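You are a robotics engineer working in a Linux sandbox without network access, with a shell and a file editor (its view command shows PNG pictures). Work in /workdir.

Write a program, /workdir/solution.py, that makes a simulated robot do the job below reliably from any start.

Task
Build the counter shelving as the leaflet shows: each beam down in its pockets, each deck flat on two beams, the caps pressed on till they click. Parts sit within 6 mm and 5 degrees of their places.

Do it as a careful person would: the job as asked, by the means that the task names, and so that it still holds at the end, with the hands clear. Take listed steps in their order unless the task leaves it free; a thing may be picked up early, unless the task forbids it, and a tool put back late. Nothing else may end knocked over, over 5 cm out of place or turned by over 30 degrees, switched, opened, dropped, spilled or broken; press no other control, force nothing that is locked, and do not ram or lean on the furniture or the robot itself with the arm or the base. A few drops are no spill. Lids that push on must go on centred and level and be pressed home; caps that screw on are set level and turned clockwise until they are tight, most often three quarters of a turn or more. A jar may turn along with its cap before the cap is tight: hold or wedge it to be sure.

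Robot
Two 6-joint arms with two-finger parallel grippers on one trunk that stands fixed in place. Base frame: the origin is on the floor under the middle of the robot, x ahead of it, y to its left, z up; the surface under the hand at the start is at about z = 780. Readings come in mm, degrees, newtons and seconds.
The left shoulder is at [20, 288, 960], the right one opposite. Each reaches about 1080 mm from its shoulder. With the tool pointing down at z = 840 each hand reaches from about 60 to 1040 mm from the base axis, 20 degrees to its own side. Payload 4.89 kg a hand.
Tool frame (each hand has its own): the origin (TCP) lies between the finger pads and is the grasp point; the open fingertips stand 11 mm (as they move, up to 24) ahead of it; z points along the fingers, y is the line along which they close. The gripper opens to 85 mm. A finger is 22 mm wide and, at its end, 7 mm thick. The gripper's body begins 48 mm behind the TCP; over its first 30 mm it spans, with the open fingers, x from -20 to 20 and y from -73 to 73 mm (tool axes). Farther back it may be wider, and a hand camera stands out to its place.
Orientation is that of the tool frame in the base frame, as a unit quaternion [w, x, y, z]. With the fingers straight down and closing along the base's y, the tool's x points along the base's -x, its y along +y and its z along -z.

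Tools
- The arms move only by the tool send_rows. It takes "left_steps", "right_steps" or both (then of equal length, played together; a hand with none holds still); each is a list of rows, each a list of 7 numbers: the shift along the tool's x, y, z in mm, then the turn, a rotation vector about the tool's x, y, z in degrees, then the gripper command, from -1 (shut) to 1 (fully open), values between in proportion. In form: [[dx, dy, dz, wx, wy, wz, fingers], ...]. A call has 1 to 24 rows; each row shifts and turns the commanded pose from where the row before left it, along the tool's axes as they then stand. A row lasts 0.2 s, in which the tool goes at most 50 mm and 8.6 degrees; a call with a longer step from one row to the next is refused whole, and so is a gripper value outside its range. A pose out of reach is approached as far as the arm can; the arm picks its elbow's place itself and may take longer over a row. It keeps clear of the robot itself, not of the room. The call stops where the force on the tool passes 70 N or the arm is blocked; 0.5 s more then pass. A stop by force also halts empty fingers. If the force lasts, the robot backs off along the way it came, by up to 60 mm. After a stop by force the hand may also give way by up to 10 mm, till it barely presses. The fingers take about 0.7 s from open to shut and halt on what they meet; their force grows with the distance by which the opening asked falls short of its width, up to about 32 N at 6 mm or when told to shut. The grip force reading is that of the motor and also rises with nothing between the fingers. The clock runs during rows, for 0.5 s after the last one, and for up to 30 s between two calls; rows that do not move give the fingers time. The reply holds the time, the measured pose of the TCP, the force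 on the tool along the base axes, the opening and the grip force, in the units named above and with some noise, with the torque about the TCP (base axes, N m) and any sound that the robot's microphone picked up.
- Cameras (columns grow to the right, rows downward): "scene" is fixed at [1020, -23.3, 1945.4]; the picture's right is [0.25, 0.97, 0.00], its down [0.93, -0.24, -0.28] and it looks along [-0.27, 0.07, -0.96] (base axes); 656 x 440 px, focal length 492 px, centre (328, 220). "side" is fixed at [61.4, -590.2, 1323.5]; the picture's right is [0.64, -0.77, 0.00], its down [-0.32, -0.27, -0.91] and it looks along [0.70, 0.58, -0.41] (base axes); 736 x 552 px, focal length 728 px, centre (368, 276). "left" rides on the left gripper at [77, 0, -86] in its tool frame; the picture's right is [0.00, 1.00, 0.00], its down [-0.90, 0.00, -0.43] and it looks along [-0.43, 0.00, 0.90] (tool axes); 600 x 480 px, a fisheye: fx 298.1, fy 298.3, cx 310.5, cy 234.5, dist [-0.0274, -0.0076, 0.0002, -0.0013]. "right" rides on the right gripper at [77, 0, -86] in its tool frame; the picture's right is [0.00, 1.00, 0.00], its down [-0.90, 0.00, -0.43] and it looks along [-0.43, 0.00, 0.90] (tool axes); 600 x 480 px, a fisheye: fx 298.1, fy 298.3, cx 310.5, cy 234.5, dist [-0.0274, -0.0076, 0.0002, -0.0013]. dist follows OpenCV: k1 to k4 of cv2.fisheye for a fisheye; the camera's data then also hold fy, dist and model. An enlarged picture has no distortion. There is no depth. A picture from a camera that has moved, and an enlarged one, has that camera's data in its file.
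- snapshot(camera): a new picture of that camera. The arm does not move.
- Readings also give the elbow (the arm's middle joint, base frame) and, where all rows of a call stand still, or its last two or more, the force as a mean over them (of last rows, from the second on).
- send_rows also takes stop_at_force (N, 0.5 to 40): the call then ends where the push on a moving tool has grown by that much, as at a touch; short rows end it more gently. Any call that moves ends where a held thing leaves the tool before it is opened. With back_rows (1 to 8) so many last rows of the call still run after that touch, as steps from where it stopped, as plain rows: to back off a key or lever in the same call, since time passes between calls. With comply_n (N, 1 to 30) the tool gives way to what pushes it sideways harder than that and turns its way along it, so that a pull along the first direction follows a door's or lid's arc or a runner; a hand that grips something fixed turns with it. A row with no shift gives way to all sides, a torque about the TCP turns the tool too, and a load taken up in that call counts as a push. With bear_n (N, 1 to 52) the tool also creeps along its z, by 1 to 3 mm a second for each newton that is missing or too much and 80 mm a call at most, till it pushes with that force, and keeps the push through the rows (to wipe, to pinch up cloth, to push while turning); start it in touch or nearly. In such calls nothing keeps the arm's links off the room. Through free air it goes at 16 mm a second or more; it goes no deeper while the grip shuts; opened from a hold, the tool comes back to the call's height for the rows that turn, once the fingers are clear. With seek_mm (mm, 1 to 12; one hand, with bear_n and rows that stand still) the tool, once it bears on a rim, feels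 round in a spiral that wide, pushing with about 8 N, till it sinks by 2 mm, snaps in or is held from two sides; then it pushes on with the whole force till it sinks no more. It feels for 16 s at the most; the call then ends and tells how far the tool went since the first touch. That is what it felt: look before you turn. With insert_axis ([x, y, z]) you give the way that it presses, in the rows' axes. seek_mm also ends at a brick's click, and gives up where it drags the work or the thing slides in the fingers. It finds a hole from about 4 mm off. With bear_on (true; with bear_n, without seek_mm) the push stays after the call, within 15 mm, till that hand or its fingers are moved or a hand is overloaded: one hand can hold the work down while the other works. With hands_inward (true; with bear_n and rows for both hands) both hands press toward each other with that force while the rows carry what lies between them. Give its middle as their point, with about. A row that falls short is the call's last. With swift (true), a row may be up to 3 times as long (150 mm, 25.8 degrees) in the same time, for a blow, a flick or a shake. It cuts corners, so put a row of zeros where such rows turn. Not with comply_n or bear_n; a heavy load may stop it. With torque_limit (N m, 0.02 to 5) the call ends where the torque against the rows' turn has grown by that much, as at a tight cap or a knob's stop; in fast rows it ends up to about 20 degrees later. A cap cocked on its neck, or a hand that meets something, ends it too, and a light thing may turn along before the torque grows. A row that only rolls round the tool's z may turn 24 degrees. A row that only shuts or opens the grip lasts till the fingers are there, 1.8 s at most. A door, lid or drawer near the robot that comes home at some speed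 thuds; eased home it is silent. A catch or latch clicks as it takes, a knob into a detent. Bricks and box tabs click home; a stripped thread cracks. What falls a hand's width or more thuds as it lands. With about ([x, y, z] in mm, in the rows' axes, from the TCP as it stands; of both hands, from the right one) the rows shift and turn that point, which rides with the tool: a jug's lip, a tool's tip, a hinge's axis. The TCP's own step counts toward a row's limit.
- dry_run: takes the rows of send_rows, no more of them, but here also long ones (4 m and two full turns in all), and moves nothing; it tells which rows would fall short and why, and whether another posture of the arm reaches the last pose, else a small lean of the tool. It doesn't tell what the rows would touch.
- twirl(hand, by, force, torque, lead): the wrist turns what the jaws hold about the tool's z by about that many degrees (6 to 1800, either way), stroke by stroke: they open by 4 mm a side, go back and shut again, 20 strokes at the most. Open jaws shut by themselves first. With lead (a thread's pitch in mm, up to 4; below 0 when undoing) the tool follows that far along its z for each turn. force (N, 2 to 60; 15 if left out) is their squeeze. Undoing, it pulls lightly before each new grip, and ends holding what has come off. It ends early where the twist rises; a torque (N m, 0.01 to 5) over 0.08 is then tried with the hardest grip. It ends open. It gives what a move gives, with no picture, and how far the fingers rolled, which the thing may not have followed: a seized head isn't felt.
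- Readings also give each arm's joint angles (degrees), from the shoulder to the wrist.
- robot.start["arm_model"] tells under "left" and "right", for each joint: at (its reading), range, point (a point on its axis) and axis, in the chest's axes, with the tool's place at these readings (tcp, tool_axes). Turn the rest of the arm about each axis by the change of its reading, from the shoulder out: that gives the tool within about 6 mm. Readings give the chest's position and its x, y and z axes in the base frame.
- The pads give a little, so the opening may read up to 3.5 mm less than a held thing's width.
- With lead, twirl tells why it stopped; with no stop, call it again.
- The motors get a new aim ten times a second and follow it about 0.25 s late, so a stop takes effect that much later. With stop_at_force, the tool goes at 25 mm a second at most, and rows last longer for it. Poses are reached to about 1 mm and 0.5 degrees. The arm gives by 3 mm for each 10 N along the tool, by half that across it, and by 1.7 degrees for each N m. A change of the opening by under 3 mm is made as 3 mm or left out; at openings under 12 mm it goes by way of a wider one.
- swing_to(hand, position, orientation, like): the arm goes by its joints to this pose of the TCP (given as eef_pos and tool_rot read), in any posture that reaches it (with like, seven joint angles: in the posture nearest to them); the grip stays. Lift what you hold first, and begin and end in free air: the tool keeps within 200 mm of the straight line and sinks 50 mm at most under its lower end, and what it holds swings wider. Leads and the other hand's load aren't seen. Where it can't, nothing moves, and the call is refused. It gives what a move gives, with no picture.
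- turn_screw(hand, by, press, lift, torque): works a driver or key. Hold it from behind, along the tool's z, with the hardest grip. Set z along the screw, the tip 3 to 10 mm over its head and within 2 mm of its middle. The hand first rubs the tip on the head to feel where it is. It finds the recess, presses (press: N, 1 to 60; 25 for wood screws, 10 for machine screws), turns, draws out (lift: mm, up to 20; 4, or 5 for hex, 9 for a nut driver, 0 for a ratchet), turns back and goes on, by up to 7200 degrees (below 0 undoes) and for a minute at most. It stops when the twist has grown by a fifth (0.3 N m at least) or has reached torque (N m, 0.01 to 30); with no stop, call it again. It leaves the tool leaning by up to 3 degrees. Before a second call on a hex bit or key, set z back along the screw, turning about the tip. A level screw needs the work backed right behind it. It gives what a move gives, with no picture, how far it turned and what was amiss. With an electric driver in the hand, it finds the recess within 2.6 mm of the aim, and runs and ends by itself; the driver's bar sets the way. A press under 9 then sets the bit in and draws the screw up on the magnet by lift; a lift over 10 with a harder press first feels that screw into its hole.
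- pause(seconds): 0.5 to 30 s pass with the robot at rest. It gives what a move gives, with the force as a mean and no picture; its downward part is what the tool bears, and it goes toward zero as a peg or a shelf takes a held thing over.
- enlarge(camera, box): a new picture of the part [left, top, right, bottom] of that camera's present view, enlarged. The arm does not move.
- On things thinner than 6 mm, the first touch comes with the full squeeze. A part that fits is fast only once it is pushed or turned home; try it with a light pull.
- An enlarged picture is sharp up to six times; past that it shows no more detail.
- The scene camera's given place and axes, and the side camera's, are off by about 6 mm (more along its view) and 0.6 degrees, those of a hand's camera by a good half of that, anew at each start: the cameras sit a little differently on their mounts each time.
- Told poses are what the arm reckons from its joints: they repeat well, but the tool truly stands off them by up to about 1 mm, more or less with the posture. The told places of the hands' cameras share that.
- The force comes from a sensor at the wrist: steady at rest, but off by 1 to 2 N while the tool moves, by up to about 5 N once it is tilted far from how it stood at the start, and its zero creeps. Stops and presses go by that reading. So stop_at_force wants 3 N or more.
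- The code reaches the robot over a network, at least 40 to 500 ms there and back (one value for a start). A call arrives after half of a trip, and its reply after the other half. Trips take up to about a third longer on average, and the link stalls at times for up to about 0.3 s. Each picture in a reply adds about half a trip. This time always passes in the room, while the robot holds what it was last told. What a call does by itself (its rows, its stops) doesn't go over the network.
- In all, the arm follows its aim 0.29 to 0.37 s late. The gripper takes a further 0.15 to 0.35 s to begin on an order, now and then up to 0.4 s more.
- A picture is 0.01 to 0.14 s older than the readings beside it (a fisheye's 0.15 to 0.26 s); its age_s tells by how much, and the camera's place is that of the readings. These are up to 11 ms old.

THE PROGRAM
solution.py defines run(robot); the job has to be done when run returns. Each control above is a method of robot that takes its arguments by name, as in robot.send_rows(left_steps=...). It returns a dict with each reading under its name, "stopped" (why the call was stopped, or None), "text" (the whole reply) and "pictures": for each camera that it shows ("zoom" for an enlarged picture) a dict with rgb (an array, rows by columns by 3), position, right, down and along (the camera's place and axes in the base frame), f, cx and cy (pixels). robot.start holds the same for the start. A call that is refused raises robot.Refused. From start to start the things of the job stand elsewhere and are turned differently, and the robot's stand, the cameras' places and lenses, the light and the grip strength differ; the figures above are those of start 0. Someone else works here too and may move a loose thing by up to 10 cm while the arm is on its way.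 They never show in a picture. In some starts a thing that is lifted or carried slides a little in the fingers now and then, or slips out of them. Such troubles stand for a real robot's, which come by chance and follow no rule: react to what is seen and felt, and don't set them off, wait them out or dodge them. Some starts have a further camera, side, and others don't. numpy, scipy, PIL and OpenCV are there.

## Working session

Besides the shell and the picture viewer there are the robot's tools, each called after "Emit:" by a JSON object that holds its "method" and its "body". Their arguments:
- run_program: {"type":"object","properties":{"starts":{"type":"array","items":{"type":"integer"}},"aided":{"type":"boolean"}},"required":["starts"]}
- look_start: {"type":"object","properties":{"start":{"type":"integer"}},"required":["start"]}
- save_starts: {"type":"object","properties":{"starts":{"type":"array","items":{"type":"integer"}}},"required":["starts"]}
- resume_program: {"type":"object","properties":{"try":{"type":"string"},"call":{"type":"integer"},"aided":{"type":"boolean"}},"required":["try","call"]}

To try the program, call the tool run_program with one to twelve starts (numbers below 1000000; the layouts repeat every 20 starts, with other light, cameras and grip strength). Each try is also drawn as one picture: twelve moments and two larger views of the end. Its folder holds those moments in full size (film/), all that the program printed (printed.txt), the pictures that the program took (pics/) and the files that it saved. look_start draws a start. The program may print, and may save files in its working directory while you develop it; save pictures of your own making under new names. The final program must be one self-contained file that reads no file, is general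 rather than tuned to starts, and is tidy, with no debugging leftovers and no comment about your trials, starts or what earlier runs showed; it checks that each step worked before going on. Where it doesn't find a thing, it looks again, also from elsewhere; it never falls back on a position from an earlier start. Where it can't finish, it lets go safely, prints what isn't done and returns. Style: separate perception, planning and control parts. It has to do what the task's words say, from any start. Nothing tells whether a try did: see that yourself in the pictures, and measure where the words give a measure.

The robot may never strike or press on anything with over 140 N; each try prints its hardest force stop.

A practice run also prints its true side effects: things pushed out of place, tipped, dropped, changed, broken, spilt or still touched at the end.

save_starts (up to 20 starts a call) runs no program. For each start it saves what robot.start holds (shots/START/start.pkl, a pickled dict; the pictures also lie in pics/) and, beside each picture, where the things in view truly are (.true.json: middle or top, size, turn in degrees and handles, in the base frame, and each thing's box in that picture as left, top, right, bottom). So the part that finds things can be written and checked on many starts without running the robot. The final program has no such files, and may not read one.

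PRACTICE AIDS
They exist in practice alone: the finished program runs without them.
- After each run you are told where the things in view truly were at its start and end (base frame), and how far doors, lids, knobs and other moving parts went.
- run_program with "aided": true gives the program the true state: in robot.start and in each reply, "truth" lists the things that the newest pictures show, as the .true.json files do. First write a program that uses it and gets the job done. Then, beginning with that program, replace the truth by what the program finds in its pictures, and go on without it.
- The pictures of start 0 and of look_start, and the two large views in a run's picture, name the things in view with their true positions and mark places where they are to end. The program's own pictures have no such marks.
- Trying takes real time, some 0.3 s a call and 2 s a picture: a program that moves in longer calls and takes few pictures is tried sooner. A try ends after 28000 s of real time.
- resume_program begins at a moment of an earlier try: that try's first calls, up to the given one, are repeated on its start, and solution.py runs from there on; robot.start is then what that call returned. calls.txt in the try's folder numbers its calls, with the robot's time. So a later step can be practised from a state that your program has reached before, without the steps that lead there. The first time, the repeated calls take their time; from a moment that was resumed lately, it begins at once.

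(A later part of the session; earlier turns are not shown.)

```bash
cd /workdir; cat tmp/dev.py tmp/build.sh tmp/show.sh tmp/plan0.py tmp/top.py tmp/e7.py; cat tmp/data.py
```

```text
import pickle, os, time
LOG = []
def _fmt(v):
    if isinstance(v, np.ndarray) and v.ndim == 0: v = float(v)
    if isinstance(v, np.ndarray) and v.shape == (4, 4): return _fmt(np.r_[v[:3, 3], turn_of(v[:3, :3])])
    if isinstance(v, (np.ndarray, list, tuple)): return '[' + ' '.join(_fmt(x) for x in v) + ']'
    if isinstance(v, (float, np.floating)): return f'{v:.2f}' if abs(v) < 10 else f'{v:.1f}'
    return str(v)
RIG = []
def log(*a):
    with open('log.txt', 'a') as f:
        f.write((f'c{RIG[0].ncall} p{RIG[0].npic} t{RIG[0].reply["time_s"]:.0f} ' if RIG else '') + ' '.join(_fmt(x) for x in a) + '\n')
_init, _call, _pic = Rig.__init__, Rig.call, Rig.picture
def _i(s, robot):
    s.ncall = s.npic = 0
    _init(s, robot); RIG[:] = [s]
def _c(s, control, **k):
    s.ncall += 1; r = _call(s, control, **k)
    extra = [l[:130] for l in r['text'].split('\n') if not l.startswith(('time_s', 'left', 'right', 'chest')) and 'as much as was asked' not in l]
    if extra: log('   reply', extra, [k for k in r if not k.startswith(('time_s', 'left', 'right', 'chest', 'stopped', 'text', 'pictures'))])
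    return r
def _p(s, name, crop):
    s.ncall += 1; s.npic += 1; v = _pic(s, name, crop)
    pickle.dump((name, v.opening, [b.T for b in v.blockers], [a.width for a in s.arms.values()]), open(f'v{s.npic:03d}.pkl', 'wb'))
    return v
Rig.__init__, Rig.call, Rig.picture = _i, _c, _p
SHAPES = {s.kind: s for s in (POST, BEAM, DECK, CAP, BASE, TRAY, STAND)}
def dump(rig, scene, name='state.pkl', clutter=False):
    pickle.dump({'cams': {n: (c.correction, c.table_tone) for n, c in rig.cameras.items()},
                 'things': [t and (t.shape.kind, t.T) for t in [scene.tray, scene.stand, scene.base] + scene.loose],
                 'built': [((s.shape.kind, s.i, s.j, s.level), t.T) for s, t in scene.built.items()],
                 'clutter': scene.clutter.distance.astype(np.float16) if clutter else None}, open(name, 'wb'))
def restore(rig, name, first=None):
    d = pickle.load(open(name, 'rb'))
    for n, (c, t) in d['cams'].items():
        if rig and n in rig.cameras: rig.cameras[n].correction, rig.cameras[n].table_tone = c, t
    th = [t and Thing(SHAPES[t[0]], t[1]) for t in d['things']]
    sc = Scene(*th[:3]); sc.loose = th[3:]
    for t in sc.loose:
        if t.shape is BEAM and t.T[2, 2] < -0.7: t.T = t.T @ FLIPS[BEAM][1]
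    sc.clutter = Clutter.__new__(Clutter)
    sc.clutter.distance = (pickle.load(open(first, 'rb')) if first else d)['clutter'].astype(np.float32)
    sc.built = {Slot(SHAPES[k], i, j, l): Thing(SHAPES[k], T) for (k, i, j, l), T in d['built']}
    for t in sc.things(): t.T = pose(t.at, Rotation.from_matrix(t.T[:3, :3]).as_matrix())
    return sc
def resumed(robot, name):
    import json
    first = pickle.load(open('/workdir/shots/0/start.pkl', 'rb')); d = '/workdir/runs/' + name + '/pics/000_'; d = d if os.path.exists(d + 'left.json') else sorted(__import__('glob').glob('/workdir/runs/*_' + name.split('_')[1] + '/pics/000_left.json'))[-1][:-9]
    st = dict(robot.pause(seconds=0.5)); st['arm_model'] = robot.start.get('arm_model', first['arm_model'])
    st['pictures'] = {n: dict(json.load(open(d + n + '.json')), rgb=cv2.imread(d + n + '.png')) for n in ('left', 'right', 'scene')}
    robot.start = st
    return Rig(robot)
def checkpoint(job):
    n = len(job.scene.built); dump(job.rig, job.scene, f'state_c{job.rig.ncall}.pkl', True); log('CHECKPOINT built', n)
def resume_job(robot, name, call):
    job = Job(resumed(robot, name)); job.lookout.scene = restore(job.rig, f'/workdir/runs/{name}/state_c{call}.pkl'); job.rig.ncall = call + 1; return job
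#!/bin/bash
# usage: build.sh extra.py ...   (concatenates src + extras into solution.py)
cd /workdir; cat src/*.py "$@" > solution.py; python3 -m py_compile solution.py
#!/bin/bash
# usage: show.sh RUN [more grep -v patterns]
d=$(ls -d /workdir/runs/$1* | tail -1); shift
grep -v -e '  post' -e lifted -e ' shelving [0n]' -e approach "$@" $d/log.txt | cut -c1-150
from data import *
from t13 import SH
START=pickle.load(open('/workdir/shots/0/start.pkl','rb'))
class A:
    def __init__(s,side):
        s.side=side; s.kinematics=Kinematics(side,START); s.shoulder=s.kinematics.base*s.kinematics.flip
    def parked(s):
        T=pose((400,-450*s.kinematics.flip[1],1150),np.diag([-1.,1,-1])); q=next(q for q in s.kinematics.inverse(T) if q[4]>14)
        return np.vstack([*link_spheres(s.kinematics.chain(q)[1]),moved(T,hand_spheres(85))[::4]])
ARMS=[A('right'),A('left')]
ARMS[0].parked_other,ARMS[1].parked_other=ARMS[1].parked(),ARMS[0].parked()
def scene_of(k):
    f=f'cal/c{k}.pkl'
    W=[Thing(SH[a],T,s) for a,T,s in pickle.load(open(f'cal/w{k}.pkl','rb'))]
    W=[t for t in W if t.at[0]>560]
    if not os.path.exists(f):
        views,truth,cams=load(k); learn_table_tone(views); pickle.dump((Clutter(views,W,W[1]),truth),open(f,'wb'))
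    sc=Scene(W[1],W[0],W[2]); sc.loose=W[3:]; sc.clutter,truth=pickle.load(open(f,'rb'))
    for x in truth:
        if 'ving post' in x['name'] and min(np.linalg.norm(t.at-x['centre']) for t in sc.loose)>20:
            sc.loose.append(Thing(POST,pose(x['centre'],rot(Z,x['yaw']+90)@LYING_POST)))
    return sc
def say(t):
    R=t.T[:3,:3]; return f'{t.at.round().astype(int)} az{math.degrees(math.atan2(R[1,2],R[0,2])):.0f} el{math.degrees(math.asin(R[2,2])):.0f} roll{math.degrees(math.asin(min(1,abs(R[2,0])))):.0f}'
def job(k):
    sc=scene_of(k); msg=f'== {k} stand pitch {turn_of(sc.stand.T[:3,:3])[1]:.0f} y{sc.stand.at[1]:.0f}\n'; slots=leaflet()[0]
    while slots:
        opts=[]; t0=time.time()
        for p in [t for t in sc.loose if t.shape is POST]:
            pl=Planner(sc,p); d=pl.direct(pl.picks(ARMS,grasps_of(POST)),slots)
            if d: opts.append(d)
        if not opts: break
        pick,pc=min(opts,key=lambda d:d[0].cost+d[1].cost); g=pick.grasp
        msg+=f'  {say(pick.part)} {pick.arm.side} w{g.width} z{g.spot[2]:.0f} tilt{math.degrees(math.asin(-g.T[2,2])):.0f} -> {pc.slot} cost {pick.cost:.0f}+{pc.cost:.0f} lifts{len(pick.lifts)} {time.time()-t0:.0f}s\n'
        sc.loose.remove(pick.part); slots.remove(pc.slot); sc.built[pc.slot]=Thing(POST,pc.poses[-1])
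    for p in [t for t in sc.loose if t.shape is POST]:
        t0=time.time(); pl=Planner(sc,p); a=pl.picks(ARMS,grasps_of(POST)); b=pl.picks(ARMS,skew_grasps_of(POST))
        msg+=f'  LEFT {say(p)} picks {len(a)} ok {sum(pl.complete(x) for x in a[:8])} skew {len(b)} ok {sum(pl.complete(x) for x in b[:8])} {time.time()-t0:.0f}s\n'
    return msg
if __name__=='__main__':
    from multiprocessing import Pool
    cv2.setNumThreads(1); t0=time.time(); print([len(grasps_of(s)) for s in(POST,BEAM,DECK,CAP)],len(skew_grasps_of(POST)),time.time()-t0)
    for m in Pool(2).imap(job,[int(a) for a in sys.argv[1:]] or [k for k in KS if k!=14]): print(m,end='',flush=True)
from plan0 import *
COL={'post':(40,40,40),'beam':(160,140,0),'deck':(90,160,160),'cap':(0,90,255),'base':(170,130,130),'tray':(190,205,190),'stand':(255,120,200)}
def top(sc,extra=(),S=0.36,title='',x0=540,x1=1240,yw=1100):
    yc=sc.tray.at[1]; im=np.full((int((x1-x0)*S),int(yw*S),3),245,np.uint8)
    def px(P): P=np.atleast_2d(P); return (np.c_[(yc+yw/2-P[:,1])*S,(x1-P[:,0])*S]*16).round().astype(np.int32)
    occ=np.argwhere(sc.clutter.distance[:,:,:6].min(2)<=0)*8+Clutter.LOW[:2]
    for p in px(occ)//16: cv2.rectangle(im,tuple(p-1),tuple(p+1),(190,190,220),-1)
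    for t in [sc.tray,sc.base]+sorted(sc.loose+list(sc.built.values()),key=lambda t:t.at[2])+[sc.stand]+list(extra):
        for n,s in enumerate(t.shape.solids):
            h=cv2.convexHull(px(apply(t.T,s))); c=COL[t.shape.kind]
            if t.shape is STAND: cv2.polylines(im,[h],True,c if n<2 else (255,0,0),1,cv2.LINE_AA,4)
            elif any(t is e for e in extra): cv2.polylines(im,[h],True,(0,0,255),1,cv2.LINE_AA,4)
            else: cv2.fillConvexPoly(im,h,c if t.shape is not TRAY or n<3 else (90,150,210),cv2.LINE_AA,4)
        if t.shape is POST: cv2.circle(im,tuple(px(apply(t.T,(0,0,-118)))[0]),40,(0,220,0),-1,cv2.LINE_AA,4)
    for y in(-420,420): cv2.circle(im,tuple(px([60,y,0])[0]),int(923*S*16),(0,170,0),1,cv2.LINE_AA,4)
    cv2.putText(im,title,(3,14),0,.5,(0,0,255),1); cv2.rectangle(im,(0,0),(im.shape[1]-1,im.shape[0]-1),(0,0,0),1)
    return im,px
def grid(ims,cols):
    ims=list(ims)+[np.zeros_like(ims[0])]*(-len(ims)%cols)
    return np.vstack([np.hstack(ims[i:i+cols]) for i in range(0,len(ims),cols)])
if __name__=='__main__':
    cv2.imwrite('m1.png',grid([top(scene_of(k),title=str(k))[0] for k in KS if k!=14],4))

def insert(self, arm, placing):
        slot = placing.slot
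        offsets = [inv(self.scene.seat(slot)) @ P for P in placing.poses]
        tools = [P @ inv(arm.load.T) for P in placing.poses]
        self.travel(arm, tools[0])
        points = np.vstack([apply(placing.poses[k], WATCHED[slot.shape]) for k in (0, -2, -1)])
        watched = self.lookout.watch(arm, [tools[-1] @ pose(-45 * Z), *tools], points)
        self.align(arm, slot, offsets[0], watched, False)
        for offset in offsets[1:-1]:
            arm.reach(self.scene.seat(slot) @ offset @ inv(arm.load.T), 5.0, stop_at_force=6)
            self.align(arm, slot, offset, watched, True)
        seat = self.scene.seat(slot) @ offsets[-1]
        pic=lambda: self.lookout.pictures_of(arm.other,padded(seat[:3,3],35))
        pic()
        stopped = arm.reach(shifted(seat, -6 * Z) @ inv(arm.load.T), 3.0, 1, stop_at_force=5)
        log("descend", bool(stopped), arm.held().at - seat[:3, 3], arm.force); pic()
        for k in range(8):
            arm.straight(shifted(arm.aim,-2*Z),2,3); log('press',arm.held().at - seat[:3, 3], arm.force,arm.width)
            if arm.force[2]>48: break
        pic()
        arm.straight(shifted(arm.T,0*Z),2,3)
        self.release(arm); pic()
        self.scene.built[slot] = Thing(slot.shape, seat)
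Handler.insert=insert
def run(robot):
    job=resume_job(robot,'024_start18',456)
    job.fill(leaflet()[7])
import os,sys,glob,json,pickle,time
os.system('/workdir/tmp/lib.sh'); sys.path.insert(0,'/workdir/tmp')
from lib import *
from mont import mont
np.set_printoptions(precision=2,suppress=True,linewidth=170)
def folder(k): return sorted(glob.glob(f'/workdir/runs/0[01][019]_start{k}'))[-1]
def pic(f):
    p=json.load(open(f.replace('.png','.json'))); p['rgb']=cv2.imread(f)[:,:,::-1].copy(); return p
KS=list(range(20))
def load(k,cal=True):
    d=folder(k)
    cams={n:Camera(pic(f'{d}/pics/000_{n}.png')) for n in('right','left')}
    meta=pickle.load(open(d+'/survey.pkl','rb'))
    views=[View(pic(f),cams[s],[Thing(hand_shape(85),T) for T in Ts],o) for f,(s,o,Ts) in zip(sorted(glob.glob(d+'/pics/*zoom.png')),meta)]
    truth={}
    for t in pickle.load(open(d+'/truth.pkl','rb')):
        for x in t or []: truth[(x['name'],tuple(x['centre']))]=x
    if cal:
        f=f'/workdir/tmp/cal/{k}.pkl'
        if not os.path.exists(f):
            calibrate(views); os.makedirs('/workdir/tmp/cal',exist_ok=True); pickle.dump({n:c.correction for n,c in cams.items()},open(f,'wb'))
        for n,c in pickle.load(open(f,'rb')).items(): cams[n].correction=c
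    return views,list(truth.values()),cams
def vec(T): return np.r_[T[:3,3],turn_of(T[:3,:3])]
def draw(view,things,others=(),scale=1,img=None):
    im=cv2.resize(view.rgb[:,:,::-1],None,fx=scale,fy=scale,interpolation=cv2.INTER_CUBIC) if img is None else img
    for t in things:
        s=Sighting(view,t,Solids([t,*[o for o in others if o is not t],*view.blockers]))
        if not len(s.edges): continue
        s.match(t.T,1)
        for p,w,o in zip(view.project(s.points)[0],s.weight,s.offset):
            g=w*np.exp(-0.5*(o/(1.8*math.hypot(.25,.6*s.pixel)))**2)
            cv2.circle(im,tuple((((p+.5)*scale-.5)*16).round().astype(int)),16,(0,int(255*g),int(255*(1-g))),-1,cv2.LINE_AA,4)
    return im
def wire(view,things,scale=1,img=None,col=(255,255,0)):
    im=cv2.resize(view.rgb[:,:,::-1],None,fx=scale,fy=scale,interpolation=cv2.INTER_CUBIC) if img is None else img
    for t in things:
        for s in t.shape.solids:
            uv,d=view.project(apply(t.T,s))
            if d.min()<15 or np.abs(uv).max()>1e4: continue
            uv=(((uv+.5)*scale-.5)*16).round().astype(np.int32)
            for f in FACE_CORNERS: cv2.polylines(im,[uv[list(f)]],True,col,1,cv2.LINE_AA,4)
    return im
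def ortho(views,z,x0,x1,y0,y1,res=1.0,grid=50):
    xs=np.arange(x1,x0,-res); ys=np.arange(y1,y0,-res)
    P=np.stack([*np.meshgrid(xs,ys,indexing='ij'),np.full((len(xs),len(ys)),z)],-1); st=[]
    for v in views:
        uv,d=v.project(P); im=sample(v.rgb.astype(np.float32),uv)
        m=v.contains(uv)&(sample(cv2.dilate(v.covered(v.blockers),np.ones((9,9),np.uint8)),uv)==0)&(d>50)
        im[~m]=np.nan; st.append(im)
    import warnings
    with warnings.catch_warnings():
        warnings.simplefilter('ignore'); im=np.nan_to_num(np.nanmedian(st,0))
    im=np.clip((im/255)**0.7*300,0,255).astype(np.uint8)[:,:,::-1].copy()
    if grid:
        for x in np.arange(math.ceil(x0/grid)*grid,x1,grid):
            r=int((x1-x)/res); im[r:r+1,::4]=(0,255,255); cv2.putText(im,str(int(x)),(2,r-2),0,.45,(0,0,255),1)
        for y in np.arange(math.ceil(y0/grid)*grid,y1,grid):
            c=int((y1-y)/res); im[::4,c:c+1]=(0,255,255); cv2.putText(im,str(int(y)),(c+2,im.shape[0]-4),0,.45,(0,0,255),1)
    return im
def refine(factory,p,cases,rounds=4,fixed=(),slack=FREE,reach0=(6,3,1.5,1)):
    """cases: list of [views,T,others]"""
    p=np.array(p,float)
    for it in range(rounds):
        sh=factory(p); sh2=[factory(p+1e-4*e) for e in np.eye(len(p))]
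        H=np.eye(len(p))*.01; g=np.zeros(len(p)); sc=[]
        sh.edges=np.c_[sh.edges,np.arange(len(sh.edges))]
        for c in cases:
            t=fit(Thing(sh,c[1]),c[0],c[2],reach0 if it<2 else (2,1),slack); sc.append(t.score)
            if t.score<.15: continue
            c[1]=t.T; S=sightings_of(t,c[0],c[2]); reach=reach0[0] if it==0 else 3 if it==1 else 1.5
            for s in S: s.match(t.T,reach)
            off=np.concatenate([s.offset for s in S]); w=np.concatenate([s.weight for s in S])/(1+(off/max(reach/2.5,.7))**2)**2
            G=np.vstack([s.gradient for s in S])@t.T[:3,:3]; idx=np.concatenate([s.edges[:,20] for s in S]).astype(int)
            Jp=np.stack([(G*(q.edges[idx,:3]-sh.edges[idx,:3])).sum(1)/1e-4 for q in sh2],1)
            Jt=np.vstack([s.jacobian(t.at) for s in S]); Jt=np.hstack([Jt[:,:3]@t.T[:3,:3],Jt[:,3:]@t.T[:3,:3]])
            P=np.linalg.solve((Jt.T*w)@Jt+np.diag(slack**-2.),(Jt.T*w)); Jr=Jp-Jt@(P@Jp); r=off-Jt@(P@off)
            H+=(Jr.T*w)@Jr; g+=(Jr.T*w)@r
        for i in fixed: H[i,i]+=1e9
        p=p+np.linalg.solve(H,g); print(p,round(np.mean(sc),3),round(np.min(sc),2))
    return p
def centre(truth):
    b=np.array([x['centre'] for x in truth if 'beam' in x['name']])
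    return np.array([50*round((np.median(b[:,0])-698)/70)+658,50*round((np.median(b[:,1])+330)/50),0.])
```

```bash
cd /workdir/tmp; export OMP_NUM_THREADS=1; cat lib.sh; time python3 top.py; cat t20.py
```

```text
#!/bin/bash
# builds tmp/lib.py (all sources) for offline tests without touching solution.py
cd /workdir; cat src/*.py > tmp/lib.py
from plan0 import *
rng=np.random.default_rng(0)
def make(post,x):
    s,az,pitch,roll=x
    P=apply(post.T,(0,0,s)); P[2]+=7 if abs(post.T[2,0])<.7 else 10
    z=rot(Z,az)@rot(Y,pitch)@X; R=axes_zy(z,rot(Z,az)@Y)
    if (rot(Z,az)@X+Z)@R[:,0]<0: R=R@rot(Z,180)
    R=R@rot(Z,roll)
    tips=np.array([(a,b,24.3) for a in(-11,11) for b in(-6.6,6.6)])@R.T; low=tips[tips[:,2]<tips[:,2].min()+1].mean(0)
    return pose(P-low,R)
def job(k):
    sc=scene_of(k); posts=[t for t in sc.loose if t.shape is POST]
    p=max(posts,key=lambda t:t.at[1] if t.at[0]>920 else -999); sc.loose=[t for t in sc.loose if t.shape is not POST]+[p]
    pl=Planner(sc,p); arm=ARMS[0]; sp=pl.space(arm,0); res={1:[],-1:[]}
    for i in range(40000):
        x=rng.uniform((-120,0,10,-100),(120,120,80,100)); T=make(p,x)
        for q in arm.kinematics.inverse(T):
            if abs(q[4])<14: continue
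            hand=moved(T,hand_spheres(0)); r=pl.near.clearance(hand,15)
            if r>-3 and pl.floor.clearance(hand)>2: res[int(np.sign(q[4]))].append((min(r,sp.arm_room(q)),*x,q[2]))
    msg=f"{k} {say(p)} sy {sc.stand.at[1]:.0f}"
    for sg in(1,-1):
        a=np.array(sorted(res[sg],reverse=True)).reshape(-1,6); g=a[a[:,0]>3]
        msg+=f'\n   sign {sg} n>3: {len(g)}'+(f' s {g[:,1].min():.0f}..{g[:,1].max():.0f}' if len(g) else '')+(f' best {a[0].round(0)}' if len(a) else '')
    return msg
from multiprocessing import Pool
for m in Pool(2).imap(job,[k for k in KS if k not in(14,18)]): print(m,flush=True)
real	0m1.798s
user	0m1.458s
sys	0m0.124s
```

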